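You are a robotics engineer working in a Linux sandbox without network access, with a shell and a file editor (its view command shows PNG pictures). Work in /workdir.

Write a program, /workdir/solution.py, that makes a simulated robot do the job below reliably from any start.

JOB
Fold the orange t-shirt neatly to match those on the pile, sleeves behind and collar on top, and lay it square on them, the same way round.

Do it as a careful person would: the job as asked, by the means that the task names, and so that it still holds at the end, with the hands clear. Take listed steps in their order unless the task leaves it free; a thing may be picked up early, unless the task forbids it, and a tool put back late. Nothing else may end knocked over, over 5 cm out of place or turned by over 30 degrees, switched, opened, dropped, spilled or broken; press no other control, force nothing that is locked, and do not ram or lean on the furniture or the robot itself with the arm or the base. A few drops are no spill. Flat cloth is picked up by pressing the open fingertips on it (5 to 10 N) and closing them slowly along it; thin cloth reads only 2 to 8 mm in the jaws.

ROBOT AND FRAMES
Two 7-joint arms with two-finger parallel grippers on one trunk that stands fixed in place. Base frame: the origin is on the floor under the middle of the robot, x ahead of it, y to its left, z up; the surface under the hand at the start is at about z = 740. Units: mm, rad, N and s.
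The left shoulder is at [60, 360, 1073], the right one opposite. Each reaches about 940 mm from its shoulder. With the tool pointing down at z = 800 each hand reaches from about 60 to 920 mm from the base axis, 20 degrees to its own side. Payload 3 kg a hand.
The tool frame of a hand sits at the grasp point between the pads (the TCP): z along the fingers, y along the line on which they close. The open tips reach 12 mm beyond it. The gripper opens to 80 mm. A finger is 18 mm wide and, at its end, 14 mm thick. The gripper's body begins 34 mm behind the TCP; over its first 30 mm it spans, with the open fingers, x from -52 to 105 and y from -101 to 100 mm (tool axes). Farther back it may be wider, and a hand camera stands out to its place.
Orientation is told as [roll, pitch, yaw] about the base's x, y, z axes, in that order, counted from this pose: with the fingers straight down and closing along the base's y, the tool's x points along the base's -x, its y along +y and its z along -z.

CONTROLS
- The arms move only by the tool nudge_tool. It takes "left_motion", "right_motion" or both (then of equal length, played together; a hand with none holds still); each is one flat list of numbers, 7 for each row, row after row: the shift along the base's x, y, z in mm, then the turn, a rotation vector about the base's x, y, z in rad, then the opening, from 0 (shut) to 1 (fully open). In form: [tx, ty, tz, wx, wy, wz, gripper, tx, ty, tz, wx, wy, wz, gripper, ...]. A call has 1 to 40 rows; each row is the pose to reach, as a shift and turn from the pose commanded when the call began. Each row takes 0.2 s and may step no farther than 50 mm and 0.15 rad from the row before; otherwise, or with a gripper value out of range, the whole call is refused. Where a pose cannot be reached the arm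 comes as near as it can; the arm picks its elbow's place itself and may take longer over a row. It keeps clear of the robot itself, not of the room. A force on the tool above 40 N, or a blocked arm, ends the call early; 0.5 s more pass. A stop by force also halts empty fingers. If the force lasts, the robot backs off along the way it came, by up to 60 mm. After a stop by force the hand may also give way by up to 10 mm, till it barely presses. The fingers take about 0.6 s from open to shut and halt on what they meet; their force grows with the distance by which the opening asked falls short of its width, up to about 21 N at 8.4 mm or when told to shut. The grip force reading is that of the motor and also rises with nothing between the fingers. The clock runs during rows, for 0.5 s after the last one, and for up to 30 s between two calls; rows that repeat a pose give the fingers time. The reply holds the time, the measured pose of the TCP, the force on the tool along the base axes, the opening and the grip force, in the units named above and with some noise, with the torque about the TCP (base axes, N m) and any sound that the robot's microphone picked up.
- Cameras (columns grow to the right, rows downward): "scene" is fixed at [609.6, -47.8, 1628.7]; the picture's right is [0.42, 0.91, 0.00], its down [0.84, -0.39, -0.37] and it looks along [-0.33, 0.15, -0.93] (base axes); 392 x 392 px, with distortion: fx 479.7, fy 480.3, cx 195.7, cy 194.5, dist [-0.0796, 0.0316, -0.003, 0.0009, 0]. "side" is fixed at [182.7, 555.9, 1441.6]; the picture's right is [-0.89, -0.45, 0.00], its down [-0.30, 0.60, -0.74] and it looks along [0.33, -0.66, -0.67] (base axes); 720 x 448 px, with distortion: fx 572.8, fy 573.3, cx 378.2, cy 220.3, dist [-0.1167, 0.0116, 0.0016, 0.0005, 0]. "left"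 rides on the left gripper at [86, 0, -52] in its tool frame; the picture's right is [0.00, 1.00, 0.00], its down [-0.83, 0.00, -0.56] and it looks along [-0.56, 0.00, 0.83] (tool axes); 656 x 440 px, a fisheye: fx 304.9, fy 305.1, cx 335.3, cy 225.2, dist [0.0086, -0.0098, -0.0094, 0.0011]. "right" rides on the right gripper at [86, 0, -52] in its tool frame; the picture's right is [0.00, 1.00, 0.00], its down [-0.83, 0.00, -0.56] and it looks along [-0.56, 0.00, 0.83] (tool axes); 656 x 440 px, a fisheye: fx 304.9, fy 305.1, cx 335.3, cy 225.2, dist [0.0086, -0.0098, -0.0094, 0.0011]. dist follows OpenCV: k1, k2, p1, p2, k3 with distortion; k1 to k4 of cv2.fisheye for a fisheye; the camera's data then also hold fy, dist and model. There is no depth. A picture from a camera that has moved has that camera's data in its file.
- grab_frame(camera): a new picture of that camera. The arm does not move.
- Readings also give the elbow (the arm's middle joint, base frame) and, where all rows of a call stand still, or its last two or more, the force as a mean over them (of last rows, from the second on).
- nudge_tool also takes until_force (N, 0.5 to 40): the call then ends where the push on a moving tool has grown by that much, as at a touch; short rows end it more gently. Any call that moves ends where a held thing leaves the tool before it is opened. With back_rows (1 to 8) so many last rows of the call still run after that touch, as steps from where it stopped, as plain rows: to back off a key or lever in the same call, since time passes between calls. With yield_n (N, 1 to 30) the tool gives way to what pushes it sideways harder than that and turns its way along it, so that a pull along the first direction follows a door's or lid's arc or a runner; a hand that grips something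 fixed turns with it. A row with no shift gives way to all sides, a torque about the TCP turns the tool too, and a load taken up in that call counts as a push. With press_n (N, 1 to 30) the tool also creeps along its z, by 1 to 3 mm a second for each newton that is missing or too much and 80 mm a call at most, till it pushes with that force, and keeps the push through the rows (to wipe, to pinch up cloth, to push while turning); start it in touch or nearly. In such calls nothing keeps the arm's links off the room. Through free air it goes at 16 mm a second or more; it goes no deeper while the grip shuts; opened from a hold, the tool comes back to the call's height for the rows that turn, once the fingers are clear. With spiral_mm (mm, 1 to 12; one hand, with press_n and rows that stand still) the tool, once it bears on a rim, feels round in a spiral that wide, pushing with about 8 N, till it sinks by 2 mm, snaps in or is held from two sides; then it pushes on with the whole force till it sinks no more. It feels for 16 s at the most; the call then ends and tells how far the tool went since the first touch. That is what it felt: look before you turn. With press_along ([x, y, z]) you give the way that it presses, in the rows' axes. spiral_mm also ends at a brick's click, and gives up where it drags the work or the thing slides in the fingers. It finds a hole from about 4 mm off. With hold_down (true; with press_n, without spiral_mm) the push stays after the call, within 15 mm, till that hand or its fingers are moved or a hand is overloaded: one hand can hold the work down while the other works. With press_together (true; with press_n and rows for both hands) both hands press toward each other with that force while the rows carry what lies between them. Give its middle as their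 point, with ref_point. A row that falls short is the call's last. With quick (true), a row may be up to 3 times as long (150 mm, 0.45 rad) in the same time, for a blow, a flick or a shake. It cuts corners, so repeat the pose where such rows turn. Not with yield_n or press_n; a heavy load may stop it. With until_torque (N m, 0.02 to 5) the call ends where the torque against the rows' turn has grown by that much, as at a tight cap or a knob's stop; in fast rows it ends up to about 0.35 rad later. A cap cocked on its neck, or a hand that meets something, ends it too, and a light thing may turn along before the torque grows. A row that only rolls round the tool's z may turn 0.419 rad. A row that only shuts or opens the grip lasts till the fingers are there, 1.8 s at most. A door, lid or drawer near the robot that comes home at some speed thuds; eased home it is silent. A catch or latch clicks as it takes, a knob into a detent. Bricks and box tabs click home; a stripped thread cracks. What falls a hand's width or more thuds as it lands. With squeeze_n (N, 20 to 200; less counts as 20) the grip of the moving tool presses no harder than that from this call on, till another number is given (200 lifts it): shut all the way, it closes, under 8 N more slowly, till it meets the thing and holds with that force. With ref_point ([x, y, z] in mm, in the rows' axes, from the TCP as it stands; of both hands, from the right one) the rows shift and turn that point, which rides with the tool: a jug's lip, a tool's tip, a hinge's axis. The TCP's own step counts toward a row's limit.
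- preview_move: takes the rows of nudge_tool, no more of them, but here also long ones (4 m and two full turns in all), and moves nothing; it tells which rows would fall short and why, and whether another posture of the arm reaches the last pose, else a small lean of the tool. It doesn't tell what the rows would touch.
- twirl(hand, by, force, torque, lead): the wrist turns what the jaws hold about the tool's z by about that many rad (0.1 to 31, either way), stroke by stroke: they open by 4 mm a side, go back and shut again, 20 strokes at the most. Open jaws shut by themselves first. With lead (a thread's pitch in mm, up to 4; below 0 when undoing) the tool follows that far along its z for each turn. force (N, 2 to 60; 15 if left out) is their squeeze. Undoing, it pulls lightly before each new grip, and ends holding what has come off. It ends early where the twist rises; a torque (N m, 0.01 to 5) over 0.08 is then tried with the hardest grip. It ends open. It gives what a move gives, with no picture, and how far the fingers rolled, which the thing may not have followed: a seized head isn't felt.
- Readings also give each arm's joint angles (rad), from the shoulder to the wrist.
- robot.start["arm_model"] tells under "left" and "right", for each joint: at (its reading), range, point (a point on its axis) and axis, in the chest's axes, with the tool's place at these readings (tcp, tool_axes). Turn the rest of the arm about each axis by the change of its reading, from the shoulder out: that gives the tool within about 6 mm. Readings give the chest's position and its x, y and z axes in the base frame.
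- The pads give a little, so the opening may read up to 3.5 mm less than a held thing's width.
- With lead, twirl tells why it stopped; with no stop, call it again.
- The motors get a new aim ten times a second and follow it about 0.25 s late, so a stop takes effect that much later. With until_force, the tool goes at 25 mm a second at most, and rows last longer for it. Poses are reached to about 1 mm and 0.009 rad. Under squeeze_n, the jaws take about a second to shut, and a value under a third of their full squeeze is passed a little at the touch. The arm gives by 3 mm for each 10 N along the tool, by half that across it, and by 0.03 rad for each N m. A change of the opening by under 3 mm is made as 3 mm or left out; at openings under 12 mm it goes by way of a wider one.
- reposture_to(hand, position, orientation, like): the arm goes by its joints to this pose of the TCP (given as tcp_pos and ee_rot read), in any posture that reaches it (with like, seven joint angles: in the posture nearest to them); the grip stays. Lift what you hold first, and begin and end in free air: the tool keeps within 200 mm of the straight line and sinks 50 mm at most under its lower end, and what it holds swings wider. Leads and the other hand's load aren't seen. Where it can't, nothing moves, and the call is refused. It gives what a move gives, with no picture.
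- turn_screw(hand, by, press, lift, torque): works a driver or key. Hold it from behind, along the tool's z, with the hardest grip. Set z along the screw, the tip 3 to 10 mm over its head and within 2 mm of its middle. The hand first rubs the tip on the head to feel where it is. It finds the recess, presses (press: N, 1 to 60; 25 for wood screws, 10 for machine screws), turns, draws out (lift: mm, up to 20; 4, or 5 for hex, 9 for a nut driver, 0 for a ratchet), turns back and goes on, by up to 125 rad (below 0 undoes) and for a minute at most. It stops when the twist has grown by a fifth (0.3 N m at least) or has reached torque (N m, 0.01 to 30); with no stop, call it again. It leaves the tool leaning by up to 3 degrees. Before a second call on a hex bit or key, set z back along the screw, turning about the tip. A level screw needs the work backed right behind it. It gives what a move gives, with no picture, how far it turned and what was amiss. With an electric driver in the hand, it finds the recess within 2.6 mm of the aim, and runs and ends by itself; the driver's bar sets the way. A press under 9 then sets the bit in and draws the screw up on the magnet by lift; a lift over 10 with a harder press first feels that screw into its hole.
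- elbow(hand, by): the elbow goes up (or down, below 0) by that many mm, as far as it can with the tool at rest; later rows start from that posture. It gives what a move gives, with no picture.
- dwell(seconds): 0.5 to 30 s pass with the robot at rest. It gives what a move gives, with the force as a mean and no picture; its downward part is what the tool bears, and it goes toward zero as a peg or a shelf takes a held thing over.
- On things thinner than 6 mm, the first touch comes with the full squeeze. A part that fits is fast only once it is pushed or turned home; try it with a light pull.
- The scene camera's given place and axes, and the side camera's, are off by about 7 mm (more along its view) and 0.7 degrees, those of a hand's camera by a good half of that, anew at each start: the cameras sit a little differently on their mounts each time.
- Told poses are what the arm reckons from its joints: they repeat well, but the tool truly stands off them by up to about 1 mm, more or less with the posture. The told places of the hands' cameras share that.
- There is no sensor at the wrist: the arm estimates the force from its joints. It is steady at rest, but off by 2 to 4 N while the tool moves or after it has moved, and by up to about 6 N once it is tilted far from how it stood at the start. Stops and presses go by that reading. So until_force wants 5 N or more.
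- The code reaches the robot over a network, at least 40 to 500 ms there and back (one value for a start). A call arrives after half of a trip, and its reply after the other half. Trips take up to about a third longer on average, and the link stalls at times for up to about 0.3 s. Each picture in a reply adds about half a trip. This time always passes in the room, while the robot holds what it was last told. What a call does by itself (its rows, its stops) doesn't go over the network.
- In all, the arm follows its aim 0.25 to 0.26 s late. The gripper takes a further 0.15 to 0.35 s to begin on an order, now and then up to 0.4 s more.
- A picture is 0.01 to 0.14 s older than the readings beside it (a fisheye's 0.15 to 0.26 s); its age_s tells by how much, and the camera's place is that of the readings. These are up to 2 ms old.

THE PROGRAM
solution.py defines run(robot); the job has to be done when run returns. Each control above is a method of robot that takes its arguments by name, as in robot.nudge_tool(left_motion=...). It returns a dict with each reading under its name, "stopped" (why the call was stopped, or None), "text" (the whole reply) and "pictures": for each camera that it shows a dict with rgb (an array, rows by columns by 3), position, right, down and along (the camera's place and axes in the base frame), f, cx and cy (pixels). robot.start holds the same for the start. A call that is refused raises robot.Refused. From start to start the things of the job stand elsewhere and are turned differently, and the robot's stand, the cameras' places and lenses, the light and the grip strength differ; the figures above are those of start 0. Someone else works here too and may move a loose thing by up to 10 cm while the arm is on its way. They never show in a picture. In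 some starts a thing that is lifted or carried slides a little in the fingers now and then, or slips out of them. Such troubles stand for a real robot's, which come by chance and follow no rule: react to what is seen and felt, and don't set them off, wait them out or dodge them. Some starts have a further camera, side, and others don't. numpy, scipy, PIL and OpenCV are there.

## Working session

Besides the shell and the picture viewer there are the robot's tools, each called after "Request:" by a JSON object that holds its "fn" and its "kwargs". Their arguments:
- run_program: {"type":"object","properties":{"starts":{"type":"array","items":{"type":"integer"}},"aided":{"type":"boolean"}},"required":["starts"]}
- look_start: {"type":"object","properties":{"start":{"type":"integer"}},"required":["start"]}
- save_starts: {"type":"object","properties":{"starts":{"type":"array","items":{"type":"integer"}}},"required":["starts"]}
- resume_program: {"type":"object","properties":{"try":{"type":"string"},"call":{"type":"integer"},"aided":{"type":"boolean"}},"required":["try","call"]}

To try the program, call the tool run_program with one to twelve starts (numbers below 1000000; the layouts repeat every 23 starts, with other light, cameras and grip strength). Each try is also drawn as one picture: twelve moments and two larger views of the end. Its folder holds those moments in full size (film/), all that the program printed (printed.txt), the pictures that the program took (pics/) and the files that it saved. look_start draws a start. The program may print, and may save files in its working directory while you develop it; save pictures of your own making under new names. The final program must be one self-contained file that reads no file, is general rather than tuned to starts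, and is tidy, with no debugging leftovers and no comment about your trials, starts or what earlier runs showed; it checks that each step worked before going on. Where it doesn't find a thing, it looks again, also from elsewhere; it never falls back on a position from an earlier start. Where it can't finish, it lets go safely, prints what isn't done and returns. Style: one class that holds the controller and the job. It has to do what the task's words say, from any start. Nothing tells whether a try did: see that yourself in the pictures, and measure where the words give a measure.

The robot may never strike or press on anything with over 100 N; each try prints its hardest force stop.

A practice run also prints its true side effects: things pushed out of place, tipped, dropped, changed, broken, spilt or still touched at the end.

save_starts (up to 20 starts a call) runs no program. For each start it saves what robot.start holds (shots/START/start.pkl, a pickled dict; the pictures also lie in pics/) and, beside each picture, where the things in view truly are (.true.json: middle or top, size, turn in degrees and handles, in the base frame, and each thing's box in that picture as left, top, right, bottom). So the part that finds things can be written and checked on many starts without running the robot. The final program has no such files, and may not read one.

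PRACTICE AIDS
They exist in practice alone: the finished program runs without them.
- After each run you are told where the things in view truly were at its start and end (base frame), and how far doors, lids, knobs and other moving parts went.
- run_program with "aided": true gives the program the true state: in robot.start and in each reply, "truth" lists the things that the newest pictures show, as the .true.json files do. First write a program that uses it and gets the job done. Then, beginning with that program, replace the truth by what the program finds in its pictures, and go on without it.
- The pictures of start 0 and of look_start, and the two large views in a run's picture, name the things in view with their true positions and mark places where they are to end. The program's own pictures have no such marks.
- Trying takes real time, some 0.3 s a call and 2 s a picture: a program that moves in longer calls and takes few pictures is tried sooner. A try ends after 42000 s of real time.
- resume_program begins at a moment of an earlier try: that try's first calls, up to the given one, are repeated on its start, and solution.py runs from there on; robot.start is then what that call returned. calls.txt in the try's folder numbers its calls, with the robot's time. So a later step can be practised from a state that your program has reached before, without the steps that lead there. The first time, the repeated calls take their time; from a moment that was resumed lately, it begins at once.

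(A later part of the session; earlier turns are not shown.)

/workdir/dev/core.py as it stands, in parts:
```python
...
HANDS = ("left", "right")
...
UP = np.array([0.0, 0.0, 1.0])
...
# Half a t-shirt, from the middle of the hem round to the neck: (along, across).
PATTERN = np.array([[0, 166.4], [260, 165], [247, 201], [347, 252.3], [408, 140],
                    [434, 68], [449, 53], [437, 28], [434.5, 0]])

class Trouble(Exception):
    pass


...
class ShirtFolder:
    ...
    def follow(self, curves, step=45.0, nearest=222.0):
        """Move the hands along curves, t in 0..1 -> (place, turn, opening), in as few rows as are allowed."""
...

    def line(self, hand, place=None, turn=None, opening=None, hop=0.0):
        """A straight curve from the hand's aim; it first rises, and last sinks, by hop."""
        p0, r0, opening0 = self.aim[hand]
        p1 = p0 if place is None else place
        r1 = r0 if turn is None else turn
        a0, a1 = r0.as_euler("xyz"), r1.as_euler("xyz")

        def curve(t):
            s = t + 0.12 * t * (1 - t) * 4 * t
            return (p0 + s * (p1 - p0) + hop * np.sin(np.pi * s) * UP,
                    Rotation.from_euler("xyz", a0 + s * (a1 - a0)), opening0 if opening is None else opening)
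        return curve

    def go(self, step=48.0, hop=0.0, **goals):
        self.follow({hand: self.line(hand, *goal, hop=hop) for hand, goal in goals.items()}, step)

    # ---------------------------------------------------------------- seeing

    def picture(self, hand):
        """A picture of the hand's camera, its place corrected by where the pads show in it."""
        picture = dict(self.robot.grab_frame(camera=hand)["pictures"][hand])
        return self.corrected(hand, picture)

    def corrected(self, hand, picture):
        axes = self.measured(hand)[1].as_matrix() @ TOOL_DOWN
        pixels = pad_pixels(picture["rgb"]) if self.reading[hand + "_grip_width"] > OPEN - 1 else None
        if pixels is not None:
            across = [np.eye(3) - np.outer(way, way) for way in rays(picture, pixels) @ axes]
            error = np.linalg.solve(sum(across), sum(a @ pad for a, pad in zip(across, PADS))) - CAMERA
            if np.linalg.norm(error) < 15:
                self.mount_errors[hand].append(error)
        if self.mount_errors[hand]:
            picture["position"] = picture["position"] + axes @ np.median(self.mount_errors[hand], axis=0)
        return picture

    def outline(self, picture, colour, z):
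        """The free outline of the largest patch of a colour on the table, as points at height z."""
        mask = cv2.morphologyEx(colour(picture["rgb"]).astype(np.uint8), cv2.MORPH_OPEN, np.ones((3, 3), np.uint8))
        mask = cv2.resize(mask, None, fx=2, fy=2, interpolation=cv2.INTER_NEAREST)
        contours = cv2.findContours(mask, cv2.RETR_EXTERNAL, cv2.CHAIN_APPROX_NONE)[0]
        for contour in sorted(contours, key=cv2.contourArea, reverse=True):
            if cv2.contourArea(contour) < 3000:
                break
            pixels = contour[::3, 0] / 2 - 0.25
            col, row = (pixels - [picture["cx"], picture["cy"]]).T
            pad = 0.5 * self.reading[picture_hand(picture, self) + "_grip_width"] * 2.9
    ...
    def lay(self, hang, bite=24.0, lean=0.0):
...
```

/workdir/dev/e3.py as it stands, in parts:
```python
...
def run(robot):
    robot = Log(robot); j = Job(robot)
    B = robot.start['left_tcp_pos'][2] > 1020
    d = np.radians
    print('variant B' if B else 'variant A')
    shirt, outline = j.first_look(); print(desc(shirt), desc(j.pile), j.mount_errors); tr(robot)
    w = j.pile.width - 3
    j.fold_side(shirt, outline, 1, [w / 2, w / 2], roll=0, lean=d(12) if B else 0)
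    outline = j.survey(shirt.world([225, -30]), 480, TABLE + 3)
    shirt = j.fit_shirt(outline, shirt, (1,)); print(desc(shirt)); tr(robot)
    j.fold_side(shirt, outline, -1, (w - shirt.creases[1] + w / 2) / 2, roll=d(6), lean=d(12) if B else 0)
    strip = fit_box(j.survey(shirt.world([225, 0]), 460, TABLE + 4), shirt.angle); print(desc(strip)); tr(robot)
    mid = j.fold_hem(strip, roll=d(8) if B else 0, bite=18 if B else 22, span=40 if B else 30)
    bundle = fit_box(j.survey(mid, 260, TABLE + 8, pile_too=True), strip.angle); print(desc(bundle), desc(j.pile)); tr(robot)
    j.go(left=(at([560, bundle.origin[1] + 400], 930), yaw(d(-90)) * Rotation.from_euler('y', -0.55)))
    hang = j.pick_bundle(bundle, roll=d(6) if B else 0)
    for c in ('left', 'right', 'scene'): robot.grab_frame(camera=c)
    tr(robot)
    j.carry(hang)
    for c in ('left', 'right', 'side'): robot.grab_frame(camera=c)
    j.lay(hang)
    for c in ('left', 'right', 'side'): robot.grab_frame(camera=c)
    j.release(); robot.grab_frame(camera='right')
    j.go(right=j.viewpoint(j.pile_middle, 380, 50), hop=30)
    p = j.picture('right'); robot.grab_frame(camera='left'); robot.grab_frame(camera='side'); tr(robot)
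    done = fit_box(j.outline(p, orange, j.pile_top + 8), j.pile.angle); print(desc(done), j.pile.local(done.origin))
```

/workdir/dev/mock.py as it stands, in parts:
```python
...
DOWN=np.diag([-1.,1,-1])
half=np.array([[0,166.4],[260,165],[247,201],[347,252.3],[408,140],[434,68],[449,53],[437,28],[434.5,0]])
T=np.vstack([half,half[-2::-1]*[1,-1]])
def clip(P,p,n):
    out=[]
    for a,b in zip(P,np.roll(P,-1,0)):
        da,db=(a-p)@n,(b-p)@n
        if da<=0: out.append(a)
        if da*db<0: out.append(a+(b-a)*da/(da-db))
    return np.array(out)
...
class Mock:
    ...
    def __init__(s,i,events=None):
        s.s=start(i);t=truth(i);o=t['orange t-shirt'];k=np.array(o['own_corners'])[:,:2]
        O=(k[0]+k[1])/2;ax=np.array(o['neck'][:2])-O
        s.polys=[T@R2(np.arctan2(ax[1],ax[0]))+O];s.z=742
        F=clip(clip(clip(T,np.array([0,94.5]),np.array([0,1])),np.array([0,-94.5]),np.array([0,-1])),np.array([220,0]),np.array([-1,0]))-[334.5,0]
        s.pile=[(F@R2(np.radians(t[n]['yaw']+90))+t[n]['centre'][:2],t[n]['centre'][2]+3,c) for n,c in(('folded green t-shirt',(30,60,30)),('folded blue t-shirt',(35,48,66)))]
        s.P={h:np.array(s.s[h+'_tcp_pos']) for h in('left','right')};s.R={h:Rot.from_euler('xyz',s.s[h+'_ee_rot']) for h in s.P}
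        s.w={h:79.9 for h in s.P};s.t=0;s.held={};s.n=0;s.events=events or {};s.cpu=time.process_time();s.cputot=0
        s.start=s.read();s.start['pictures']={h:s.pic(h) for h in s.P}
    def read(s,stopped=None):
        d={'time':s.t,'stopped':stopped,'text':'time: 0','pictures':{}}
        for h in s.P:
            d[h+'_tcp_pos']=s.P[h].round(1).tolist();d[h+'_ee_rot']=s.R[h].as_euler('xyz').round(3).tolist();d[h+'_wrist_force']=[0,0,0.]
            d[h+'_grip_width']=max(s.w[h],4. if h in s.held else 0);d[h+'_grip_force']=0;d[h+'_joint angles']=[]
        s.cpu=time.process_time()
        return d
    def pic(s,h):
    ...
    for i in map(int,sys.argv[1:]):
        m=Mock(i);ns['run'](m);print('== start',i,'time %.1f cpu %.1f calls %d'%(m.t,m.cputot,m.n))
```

View /workdir/dev/t1.png

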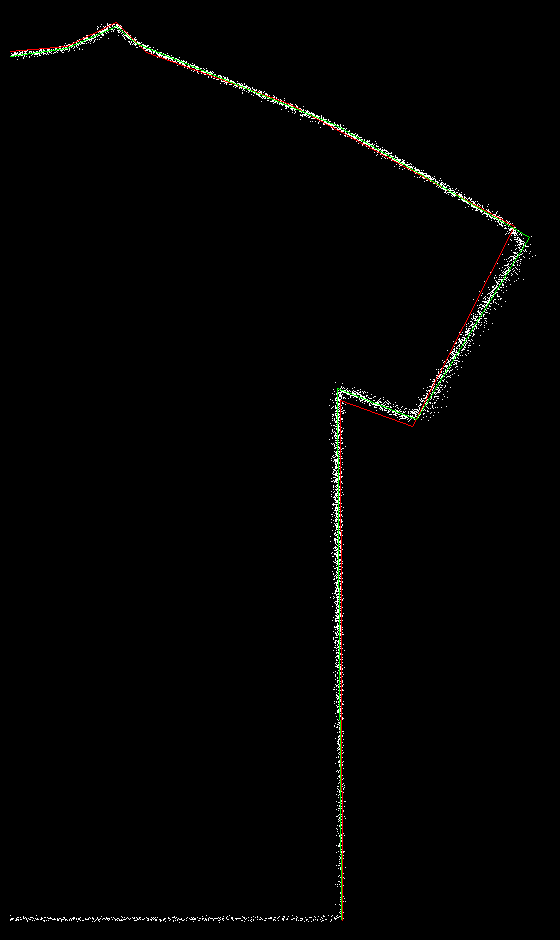

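```bash
cd /workdir; python3 - <<'E'
s=open('dev/core.py').read()
a=s.index("PATTERN = np.array");b=s.index("class Trouble")
s=s[:a]+'''PATTERN = np.array([[0, 166.5], [267, 165], [251, 204], [343, 260], [399, 164],
                    [440, 63], [449, 53.5], [437.5, 28.5], [434.5, 0]])


'''+s[b:]
a=s.index("    def line(self");b=s.index("    # ---------------------------------------------------------------- seeing")
s=s[:a]+'''    def go(self, step=48.0, hop=0.0, **goals):
        """Move hands straight to (place, turn[, opening]); two hands take turns where they would pass closely."""
        def share(t, window):
            s = np.clip((t - window[0]) / (window[1] - window[0]), 0, 1)
            return s + 0.48 * s * s * (1 - s)

        def place(hand, t, window):
            start, s = self.aim[hand][0], share(t, window)
            return start + s * (goals[hand][0] - start) + hop * np.sin(np.pi * s) * UP

        def gaps(windows):
            return [np.linalg.norm((place("left", t, windows["left"]) - place("right", t, windows["right"]))[:2])
                    for t in np.linspace(0, 1, 15)]

        windows, turning = dict.fromkeys(HANDS, (0, 1)), (0, 1)
        if len(goals) == 2:
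            apart = gaps(windows)
            if min(apart) < min(270, apart[0] - 10, apart[-1] - 10):
                windows = max(windows, {"left": (0, 0.6), "right": (0.35, 1)}, {"left": (0.35, 1), "right": (0, 0.6)},
                              key=lambda w: min(gaps(w)))
            if min(apart[0], apart[-1]) < 230 < max(apart[0], apart[-1]):
                turning = (0, 0.75) if apart[-1] < apart[0] else (0.25, 1)

        def curve(hand):
            first, last = self.aim[hand][1].as_euler("xyz"), goals[hand][1].as_euler("xyz")
            opening = goals[hand][2] if len(goals[hand]) > 2 else self.aim[hand][2]
            return lambda t: (place(hand, t, windows[hand]),
                              Rotation.from_euler("xyz", first + share(t, turning) * (last - first)), opening)

        self.follow({hand: curve(hand) for hand in goals}, step)

'''+s[b:]
open('dev/core.py','w').write(s)
s=open('dev/mock.py').read()
s=s.replace("half=np.array([[0,166.4],[260,165],[247,201],[347,252.3],[408,140],[434,68],[449,53],[437,28],[434.5,0]])","half=np.array([[0, 166.5], [267, 165], [251, 204], [343, 260], [399, 164],[440, 63], [449, 53.5], [437.5, 28.5], [434.5, 0]])")
s=s.replace("s.start['pictures']={h:s.pic(h) for h in s.P}","s.start['pictures']=s.s['pictures'];s.gap=[]")
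s=s.replace("        rel={}\n","        rel={}\n        Q=[s.P[h][:2]+(M[h][:,:2] if h in M else np.zeros((n,2))) for h in s.P];s.gap.append(int(np.linalg.norm(Q[0]-Q[1],axis=1).min()))\n")
s=s.replace("%(m.t,m.cputot,m.n))","%(m.t,m.cputot,m.n),m.gap)")
open('dev/mock.py','w').write(s)
E
cat dev/core.py dev/dbg.py dev/e3.py > solution.py; python3 dev/mock.py 11 1 8 22 17 2>&1| cut -c1-260 | grep -E '==|rror|Trouble' | tail -36
```

```text
== start 11 time 96.4 cpu 1.3 calls 65 [455, 283, 303, 303, 302, 315, 290, 243, 283, 307, 309, 307, 317, 293, 218, 150, 147, 147, 147, 147, 147, 163, 528, 408, 409, 402, 388, 403, 810, 856, 856, 828]
== start 1 time 98.5 cpu 1.2 calls 66 [472, 284, 304, 304, 300, 309, 285, 240, 283, 305, 305, 302, 313, 289, 216, 153, 150, 150, 150, 149, 149, 149, 165, 494, 400, 400, 396, 393, 410, 816, 817, 817, 815]
== start 8 time 97.7 cpu 1.2 calls 66 [452, 299, 303, 305, 304, 315, 291, 235, 279, 302, 302, 301, 311, 287, 226, 153, 153, 153, 153, 153, 153, 153, 169, 463, 401, 403, 401, 398, 415, 750, 832, 832, 794]
== start 22 time 99.9 cpu 1.2 calls 66 [509, 298, 302, 302, 301, 312, 288, 216, 280, 304, 305, 304, 314, 289, 244, 150, 148, 148, 148, 148, 148, 148, 169, 560, 402, 402, 402, 402, 430, 889, 889, 889, 889]
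== start 17 time 97.6 cpu 1.3 calls 66 [485, 305, 306, 306, 303, 313, 289, 262, 279, 303, 303, 300, 311, 287, 188, 147, 144, 144, 144, 144, 144, 144, 157, 584, 401, 399, 391, 372, 387, 805, 905, 905, 858]
```

```bash
cd /workdir; python3 - <<'E'
s=open('dev/e3.py').read()
s=s.replace("    B = robot.start['left_tcp_pos'][2] > 1020\n","""    V = {513: 0, 537: 1, 552: 2, 484: 3, 551: 2}.get(int(round(robot.start['left_tcp_pos'][0])), 0)
    B = V in (1, 3)
    HEM = [dict(roll=0, bite=18, span=36), dict(roll=np.radians(8), bite=18, span=40), dict(roll=0, bite=34, span=28), dict(roll=np.radians(5), bite=24, span=40)][V]
    BUN = [dict(roll=0, bite=24, span=50), dict(roll=np.radians(6), bite=24, span=50), dict(roll=0, bite=32, span=56), dict(roll=np.radians(10), bite=30, span=56)][V]
""").replace("print('variant B' if B else 'variant A')","print('variant', V, HEM, BUN)")
s=s.replace("roll=d(8) if B else 0, bite=18 if B else 22, span=40 if B else 30","**HEM").replace("bundle, roll=d(6) if B else 0","bundle, **BUN").replace("j.lay(hang)","j.lay(hang, BUN['bite'])")
open('dev/e3.py','w').write(s)
E
cat dev/core.py dev/dbg.py dev/e3.py > solution.py; python3 dev/mock.py 11 1 3 0 2>&1| cut -c1-160 | grep -E '==|Error|Trouble|variant' | tail -36
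```

```text
variant 0 {'roll': 0, 'bite': 18, 'span': 36} {'roll': 0, 'bite': 24, 'span': 50}
== start 11 time 96.3 cpu 1.2 calls 65 [455, 283, 303, 303, 302, 315, 290, 243, 283, 307, 309, 307, 317, 293, 218, 150, 147, 147, 147, 147, 147, 163, 528, 408, 
variant 1 {'roll': np.float64(0.13962634015954636), 'bite': 18, 'span': 40} {'roll': np.float64(0.10471975511965978), 'bite': 24, 'span': 50}
== start 1 time 98.5 cpu 1.2 calls 66 [472, 284, 304, 304, 300, 309, 285, 240, 283, 305, 305, 302, 313, 289, 216, 153, 150, 150, 150, 149, 149, 149, 165, 494, 4
variant 2 {'roll': 0, 'bite': 34, 'span': 28} {'roll': 0, 'bite': 32, 'span': 56}
== start 3 time 97.4 cpu 1.1 calls 66 [393, 287, 301, 301, 298, 309, 285, 241, 282, 307, 309, 307, 317, 292, 219, 149, 142, 142, 142, 142, 142, 142, 159, 522, 4
variant 3 {'roll': np.float64(0.08726646259971647), 'bite': 24, 'span': 40} {'roll': np.float64(0.17453292519943295), 'bite': 30, 'span': 56}
== start 0 time 95.5 cpu 1.2 calls 65 [462, 304, 307, 310, 308, 319, 294, 223, 282, 301, 301, 300, 311, 287, 238, 149, 149, 151, 151, 151, 151, 170, 523, 407, 4
```

Request:
{"fn": "run_program", "kwargs": {"starts": [11,1,3,0], "aided": true}}

```text
start 11: the program crashed; ended at 12 s after 10 calls; force stops 0; side effects: kid tee is still touched; picture: runs/007_start11/film.png
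truly, at the start (base frame, mm): orange t-shirt middle [498.0, 36.0, 742.0], its own corners (two of the hem, then the upper outer ends) [[294.0, -164.0, 742.0], [244.0, 166.0, 742.0], [573.0, 303.0, 743.0], [650.0, -196.0, 743.0]], the middle of its top edge [698.0, 67.0, 742.0], 100% lying open; folded blue t-shirt middle [379.0, -379.0, 771.0], turned -89.0 degrees; folded green t-shirt middle [389.0, -375.0, 750.0], turned -91.0 degrees
truly, at the end (base frame, mm): orange t-shirt middle [496.0, 42.0, 742.0], its own corners (two of the hem, then the upper outer ends) [[292.0, -157.0, 742.0], [246.0, 169.0, 743.0], [569.0, 302.0, 741.0], [648.0, -189.0, 742.0]], the middle of its top edge [695.0, 73.0, 742.0], 100% lying open
 215.5, 'width': 174.4, 'taper': 13.4, 'skew': 0.8, 'collar': 2.4, 'jut': 1.9} {'left': [array([ 2.76106579, -1.21930173, -1.3165528 ]), array([ 2.76106579, -1.21930173, -1.3165528 ])], 'right': [array([ 1.58352639,  2.26718002, -3.56971695]), array([ 1.58352639,  2.26718002, -3.56971695])]}
   TRUTH {'name': 'orange t-shirt', 'centre': [498.0, 36.0, 742.0], 'corners': [[244.0, 166.0, 742.0], [294.0, -164.0, 742.0], [650.0, -196.0, 743.0], [573.0, 303.0, 743.0]], 'top_z': 748.0, 'own_corners': [[294.0, -164.0, 742.0], [244.0, 166.0, 742.0], [573.0, 303.0, 743.0], [650.0, -196.0, 743.0]], 'lies_open': 1.0, 'neck': [698.0, 67.0, 742.0]}
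   TRUTH {'name': 'folded blue t-shirt', 'centre': [379.0, -379.0, 771.0], 'size': [189.0, 229.0, 21.0], 'yaw': -89.0, 'tilt': 0, 'foot_top_z': [761.0, 782.0]}
   TRUTH {'name': 'folded green t-shirt', 'centre': [389.0, -375.0, 750.0], 'size': [189.0, 229.0, 21.0], 'yaw': -91.0, 'tilt': 0, 'foot_top_z': [738.0, 762.0]}
#4 t=6.6 real=22 rows=16  | l [537.3, 285.8, 806.5] r[0, 0, 40] Fz-0.4 w34.5 g0 j[0.1, 0.3, 0.0, 2.4, -0.0, 0.4, 0.9] | r [261.1, 163.2, 806.6] r[0, 0, 9] Fz-0.4 w34.5 g0 j[0.8, 0.5, 0.4, 2.2, -0.4, 0.5, 1.3]
#5 grab_frame {'camera': 'right'}
   drift right [4.8 9.2] 0.9 289
#6 grab_frame {'camera': 'left'}
   drift left [5.8 6.7] 1.6 423
#7 t=8.3 real=36 rows=3  | l [543.2, 291.8, 758.0] r[0, 0, 40] Fz0.3 w34.5 g0 j[0.1, 0.5, 0.0, 2.4, -0.0, 0.3, 0.8] | r [266.0, 172.3, 757.7] r[0, 0, 9] Fz0.5 w34.5 g0 j[0.9, 0.7, 0.3, 2.1, -0.4, 0.5, 1.3]
#8 t=12.0 real=189 rows=15  | l [553.5, 281.3, 754.1] r[0, 0, 41] Fz6.4 w3.0 g4 j[0.1, 0.5, 0.0, 2.4, -0.0, 0.3, 0.9] | r [269.1, 159.1, 754.6] r[0, 0, 9] Fz10.0 w0.0 g28 j[0.8, 0.6, 0.3, 2.1, -0.4, 0.4, 1.3]
#9 grab_frame {'camera': 'right'}
#10 grab_frame {'camera': 'left'}
Traceback (most recent call last):
  File "solution.py", line 559, in run
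    j.fold_side(shirt, outline, 1, [w / 2, w / 2], roll=0, lean=d(12) if B else 0)
    ~~~~~~~~~~~^^^^^^^^^^^^^^^^^^^^^^^^^^^^^^^^^^^^^^^^^^^^^^^^^^^^^^^^^^^^^^^^^^^
  File "solution.py", line 448, in fold_side
    self.pinch(grips, outline, 3)
    ~~~~~~~~~~^^^^^^^^^^^^^^^^^^^
  File "solution.py", line 397, in pinch
    raise Trouble("the fingers closed on nothing")
<run_path>.Trouble: the fingers closed on nothing

start 1: the program crashed; ended at 12 s after 10 calls; force stops 0; side effects: kid tee is still touched; picture: runs/007_start1/film.png
truly, at the start (base frame, mm): orange t-shirt middle [594.0, 85.0, 742.0], its own corners (two of the hem, then the upper outer ends) [[388.0, -112.0, 742.0], [342.0, 218.0, 742.0], [672.0, 351.0, 743.0], [743.0, -149.0, 743.0]], the middle of its top edge [795.0, 113.0, 742.0], 100% lying open; folded blue t-shirt middle [568.0, -337.0, 771.0], turned -92.0 degrees; folded green t-shirt middle [578.0, -336.0, 750.0], turned -95.0 degrees
truly, at the end (base frame, mm): orange t-shirt middle [591.0, 91.0, 742.0], its own corners (two of the hem, then the upper outer ends) [[383.0, -104.0, 742.0], [343.0, 219.0, 743.0], [672.0, 350.0, 746.0], [738.0, -143.0, 742.0]], the middle of its top edge [791.0, 118.0, 742.0], 100% lying open
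[-0.24828266,  5.07578217,  0.26144265]), array([-0.24828266,  5.07578217,  0.26144265]), array([-0.17244146,  4.89026161,  0.31359613])], 'right': [array([-0.18207233, -3.06944611, -1.26262031]), array([-0.18207233, -3.06944611, -1.26262031]), array([-0.59103744, -3.09136756, -0.92920472])]}
   TRUTH {'name': 'orange t-shirt', 'centre': [594.0, 85.0, 742.0], 'corners': [[342.0, 218.0, 742.0], [388.0, -112.0, 742.0], [743.0, -149.0, 743.0], [672.0, 351.0, 743.0]], 'top_z': 749.0, 'own_corners': [[388.0, -112.0, 742.0], [342.0, 218.0, 742.0], [672.0, 351.0, 743.0], [743.0, -149.0, 743.0]], 'lies_open': 1.0, 'neck': [795.0, 113.0, 742.0]}
   TRUTH {'name': 'folded blue t-shirt', 'centre': [568.0, -337.0, 771.0], 'size': [189.0, 229.0, 21.0], 'yaw': -92.0, 'tilt': 0, 'foot_top_z': [761.0, 782.0]}
   TRUTH {'name': 'folded green t-shirt', 'centre': [578.0, -336.0, 750.0], 'size': [189.0, 229.0, 21.0], 'yaw': -95.0, 'tilt': 0, 'foot_top_z': [738.0, 762.0]}
#4 t=6.3 real=23 rows=16  | l [639.5, 340.0, 806.4] r[0, 0, 40] Fz1.3 w33.8 g0 j[0.0, 0.5, 0.0, 2.1, -0.0, 0.5, 0.7] | r [361.5, 221.9, 807.0] r[0, 0, 8] Fz-0.3 w34.2 g0 j[0.9, 0.7, 0.2, 1.8, -0.2, 0.7, 1.1]
#5 grab_frame {'camera': 'right'}
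   drift right [0.2 1.7] 0.7 295
#6 grab_frame {'camera': 'left'}
   drift left [2.3 1.9] 1.0 418
#7 t=8.0 real=41 rows=3  | l [642.3, 342.1, 757.9] r[0, 0, 40] Fz2.5 w33.8 g0 j[0.0, 0.6, 0.0, 2.1, -0.0, 0.4, 0.7] | r [362.6, 223.9, 757.9] r[0, 0, 8] Fz0.8 w34.2 g0 j[0.9, 0.8, 0.2, 1.7, -0.2, 0.6, 1.1]
#8 t=11.6 real=197 rows=15  | l [652.3, 331.1, 754.2] r[0, 0, 40] Fz8.3 w1.8 g36 j[0.0, 0.7, 0.0, 2.0, -0.0, 0.5, 0.7] | r [364.0, 210.6, 754.4] r[0, 0, 8] Fz7.6 w0.0 g0 j[0.9, 0.8, 0.2, 1.8, -0.2, 0.6, 1.1]
#9 grab_frame {'camera': 'right'}
#10 grab_frame {'camera': 'left'}
Traceback (most recent call last):
  File "solution.py", line 559, in run
    j.fold_side(shirt, outline, 1, [w / 2, w / 2], roll=0, lean=d(12) if B else 0)
    ~~~~~~~~~~~^^^^^^^^^^^^^^^^^^^^^^^^^^^^^^^^^^^^^^^^^^^^^^^^^^^^^^^^^^^^^^^^^^^
  File "solution.py", line 448, in fold_side
    self.pinch(grips, outline, 3)
    ~~~~~~~~~~^^^^^^^^^^^^^^^^^^^
  File "solution.py", line 397, in pinch
    raise Trouble("the fingers closed on nothing")
<run_path>.Trouble: the fingers closed on nothing

start 3: the program crashed; ended at 13 s after 10 calls; force stops 0; side effects: kid tee is still touched; picture: runs/007_start3/film.png
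truly, at the start (base frame, mm): orange t-shirt middle [553.0, -1.0, 742.0], its own corners (two of the hem, then the upper outer ends) [[349.0, -201.0, 742.0], [299.0, 129.0, 742.0], [628.0, 266.0, 743.0], [705.0, -233.0, 743.0]], the middle of its top edge [753.0, 30.0, 742.0], 100% lying open; folded blue t-shirt middle [511.0, -443.0, 771.0], turned -101.0 degrees; folded green t-shirt middle [521.0, -445.0, 750.0], turned -104.0 degrees
truly, at the end (base frame, mm): orange t-shirt middle [552.0, 4.0, 742.0], its own corners (two of the hem, then the upper outer ends) [[347.0, -195.0, 742.0], [300.0, 129.0, 742.0], [625.0, 265.0, 747.0], [702.0, -228.0, 742.0]], the middle of its top edge [751.0, 35.0, 742.0], 100% lying open
n': [403.7, -422.6], 'angle': -10.8, 'length': 215.7, 'width': 175.5, 'taper': 15.5, 'skew': 0.8, 'collar': -0.2, 'jut': 1.5} {'left': [], 'right': [array([-7.06586466, -1.2690192 ,  3.34263716]), array([-7.06586466, -1.2690192 ,  3.34263716]), array([-7.2366181 , -1.25555065,  3.79765727])]}
   TRUTH {'name': 'orange t-shirt', 'centre': [553.0, -1.0, 742.0], 'corners': [[299.0, 129.0, 742.0], [349.0, -201.0, 742.0], [705.0, -233.0, 743.0], [628.0, 266.0, 743.0]], 'top_z': 748.0, 'own_corners': [[349.0, -201.0, 742.0], [299.0, 129.0, 742.0], [628.0, 266.0, 743.0], [705.0, -233.0, 743.0]], 'lies_open': 1.0, 'neck': [753.0, 30.0, 742.0]}
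   TRUTH {'name': 'folded blue t-shirt', 'centre': [511.0, -443.0, 771.0], 'size': [189.0, 229.0, 21.0], 'yaw': -101.0, 'tilt': 0, 'foot_top_z': [761.0, 782.0]}
   TRUTH {'name': 'folded green t-shirt', 'centre': [521.0, -445.0, 750.0], 'size': [189.0, 229.0, 21.0], 'yaw': -104.0, 'tilt': 0, 'foot_top_z': [738.0, 762.0]}
#4 t=7.5 real=28 rows=17  | l [592.3, 255.8, 806.6] r[0, 0, 40] Fz2.1 w34.6 g0 j[0.2, 0.4, -0.0, 2.2, 0.0, 0.5, 0.9] | r [315.6, 133.5, 807.0] r[0, 0, 9] Fz-0.3 w33.6 g0 j[0.8, 0.5, 0.3, 2.2, -0.3, 0.5, 1.1]
#5 grab_frame {'camera': 'right'}
   drift right [2.9 1.3] 0.7 303
#6 grab_frame {'camera': 'left'}
   drift left [3.7 1.7] 1.6 419
#7 t=9.2 real=45 rows=3  | l [596.0, 256.5, 758.3] r[0, 0, 40] Fz2.1 w34.6 g0 j[0.2, 0.6, -0.0, 2.2, 0.1, 0.4, 0.9] | r [319.2, 135.1, 758.0] r[0, 0, 9] Fz0.6 w33.6 g0 j[0.8, 0.6, 0.2, 2.1, -0.3, 0.4, 1.2]
#8 t=12.8 real=179 rows=15  | l [607.1, 246.3, 753.9] r[0, 0, 41] Fz8.8 w2.9 g8 j[0.2, 0.6, -0.0, 2.1, 0.1, 0.4, 0.9] | r [321.1, 122.1, 755.0] r[0, 0, 9] Fz7.8 w0.2 g0 j[0.8, 0.6, 0.2, 2.2, -0.3, 0.4, 1.2]
#9 grab_frame {'camera': 'right'}
#10 grab_frame {'camera': 'left'}
Traceback (most recent call last):
  File "solution.py", line 559, in run
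    j.fold_side(shirt, outline, 1, [w / 2, w / 2], roll=0, lean=d(12) if B else 0)
    ~~~~~~~~~~~^^^^^^^^^^^^^^^^^^^^^^^^^^^^^^^^^^^^^^^^^^^^^^^^^^^^^^^^^^^^^^^^^^^
  File "solution.py", line 448, in fold_side
    self.pinch(grips, outline, 3)
    ~~~~~~~~~~^^^^^^^^^^^^^^^^^^^
  File "solution.py", line 397, in pinch
    raise Trouble("the fingers closed on nothing")
<run_path>.Trouble: the fingers closed on nothing

start 0: the program crashed; ended at 14 s after 10 calls; force stops 0; side effects: kid tee is still touched; picture: runs/007_start0/film.png
truly, at the start (base frame, mm): orange t-shirt middle [500.0, 109.0, 742.0], its own corners (two of the hem, then the upper outer ends) [[263.0, -50.0, 742.0], [274.0, 283.0, 742.0], [623.0, 358.0, 743.0], [607.0, -147.0, 743.0]], the middle of its top edge [703.0, 103.0, 742.0], 100% lying open; folded blue t-shirt middle [467.0, -339.0, 771.0], turned -69.0 degrees; folded green t-shirt middle [476.0, -331.0, 750.0], turned -71.0 degrees
truly, at the end (base frame, mm): orange t-shirt middle [499.0, 115.0, 742.0], its own corners (two of the hem, then the upper outer ends) [[261.0, -42.0, 742.0], [276.0, 284.0, 743.0], [626.0, 351.0, 741.0], [604.0, -141.0, 742.0]], the middle of its top edge [700.0, 108.0, 742.0], 100% lying open
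eases': {}, 'misfit': 1.7, 'jut': 3.8} {'origin': [366.0, -380.5], 'angle': 22.0, 'length': 215.2, 'width': 174.5, 'taper': 15.3, 'skew': 1.0, 'collar': -0.5, 'jut': 1.6} {'left': [], 'right': [array([ 4.84209072,  0.13665177, -0.33109085]), array([ 4.84209072,  0.13665177, -0.33109085])]}
   TRUTH {'name': 'orange t-shirt', 'centre': [500.0, 109.0, 742.0], 'corners': [[263.0, -50.0, 742.0], [607.0, -147.0, 743.0], [623.0, 358.0, 743.0], [274.0, 283.0, 742.0]], 'top_z': 749.0, 'own_corners': [[263.0, -50.0, 742.0], [274.0, 283.0, 742.0], [623.0, 358.0, 743.0], [607.0, -147.0, 743.0]], 'lies_open': 1.0, 'neck': [703.0, 103.0, 742.0]}
   TRUTH {'name': 'folded blue t-shirt', 'centre': [467.0, -339.0, 771.0], 'size': [189.0, 229.0, 21.0], 'yaw': -69.0, 'tilt': 0, 'foot_top_z': [761.0, 782.0]}
   TRUTH {'name': 'folded green t-shirt', 'centre': [476.0, -331.0, 750.0], 'size': [189.0, 229.0, 21.0], 'yaw': -71.0, 'tilt': 0, 'foot_top_z': [738.0, 762.0]}
#4 t=8.2 real=29 rows=26  | l [591.7, 346.4, 807.1] r[0, 0, 30] Fz3.5 w34.1 g0 j[0.0, 0.4, -0.0, 2.3, 0.0, 0.4, 0.5] | r [299.5, 277.7, 806.9] r[0, 0, -2] Fz1.1 w34.3 g0 j[1.0, 0.8, 0.3, 1.7, -0.3, 0.8, 1.4]
#5 grab_frame {'camera': 'right'}
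   drift right [-4.6  5.6] 0.8 302
#6 grab_frame {'camera': 'left'}
   drift left [3.1 8.7] 1.0 430
#7 t=9.8 real=44 rows=3  | l [594.9, 354.8, 758.2] r[0, 0, 30] Fz1.2 w34.1 g0 j[0.0, 0.6, -0.0, 2.2, 0.0, 0.3, 0.5] | r [294.8, 283.1, 757.9] r[0, 0, -2] Fz1.2 w34.3 g0 j[1.0, 0.9, 0.2, 1.6, -0.3, 0.7, 1.4]
#8 t=13.4 real=192 rows=15  | l [602.8, 342.0, 754.3] r[0, 0, 30] Fz9.6 w4.6 g3 j[0.0, 0.6, -0.0, 2.2, 0.0, 0.4, 0.5] | r [295.3, 269.8, 754.8] r[0, 0, -2] Fz7.4 w0.0 g16 j[1.0, 0.9, 0.2, 1.7, -0.3, 0.6, 1.4]
#9 grab_frame {'camera': 'right'}
#10 grab_frame {'camera': 'left'}
Traceback (most recent call last):
  File "solution.py", line 559, in run
    j.fold_side(shirt, outline, 1, [w / 2, w / 2], roll=0, lean=d(12) if B else 0)
    ~~~~~~~~~~~^^^^^^^^^^^^^^^^^^^^^^^^^^^^^^^^^^^^^^^^^^^^^^^^^^^^^^^^^^^^^^^^^^^
  File "solution.py", line 448, in fold_side
    self.pinch(grips, outline, 3)
    ~~~~~~~~~~^^^^^^^^^^^^^^^^^^^
  File "solution.py", line 397, in pinch
    raise Trouble("the fingers closed on nothing")
<run_path>.Trouble: the fingers closed on nothing
```

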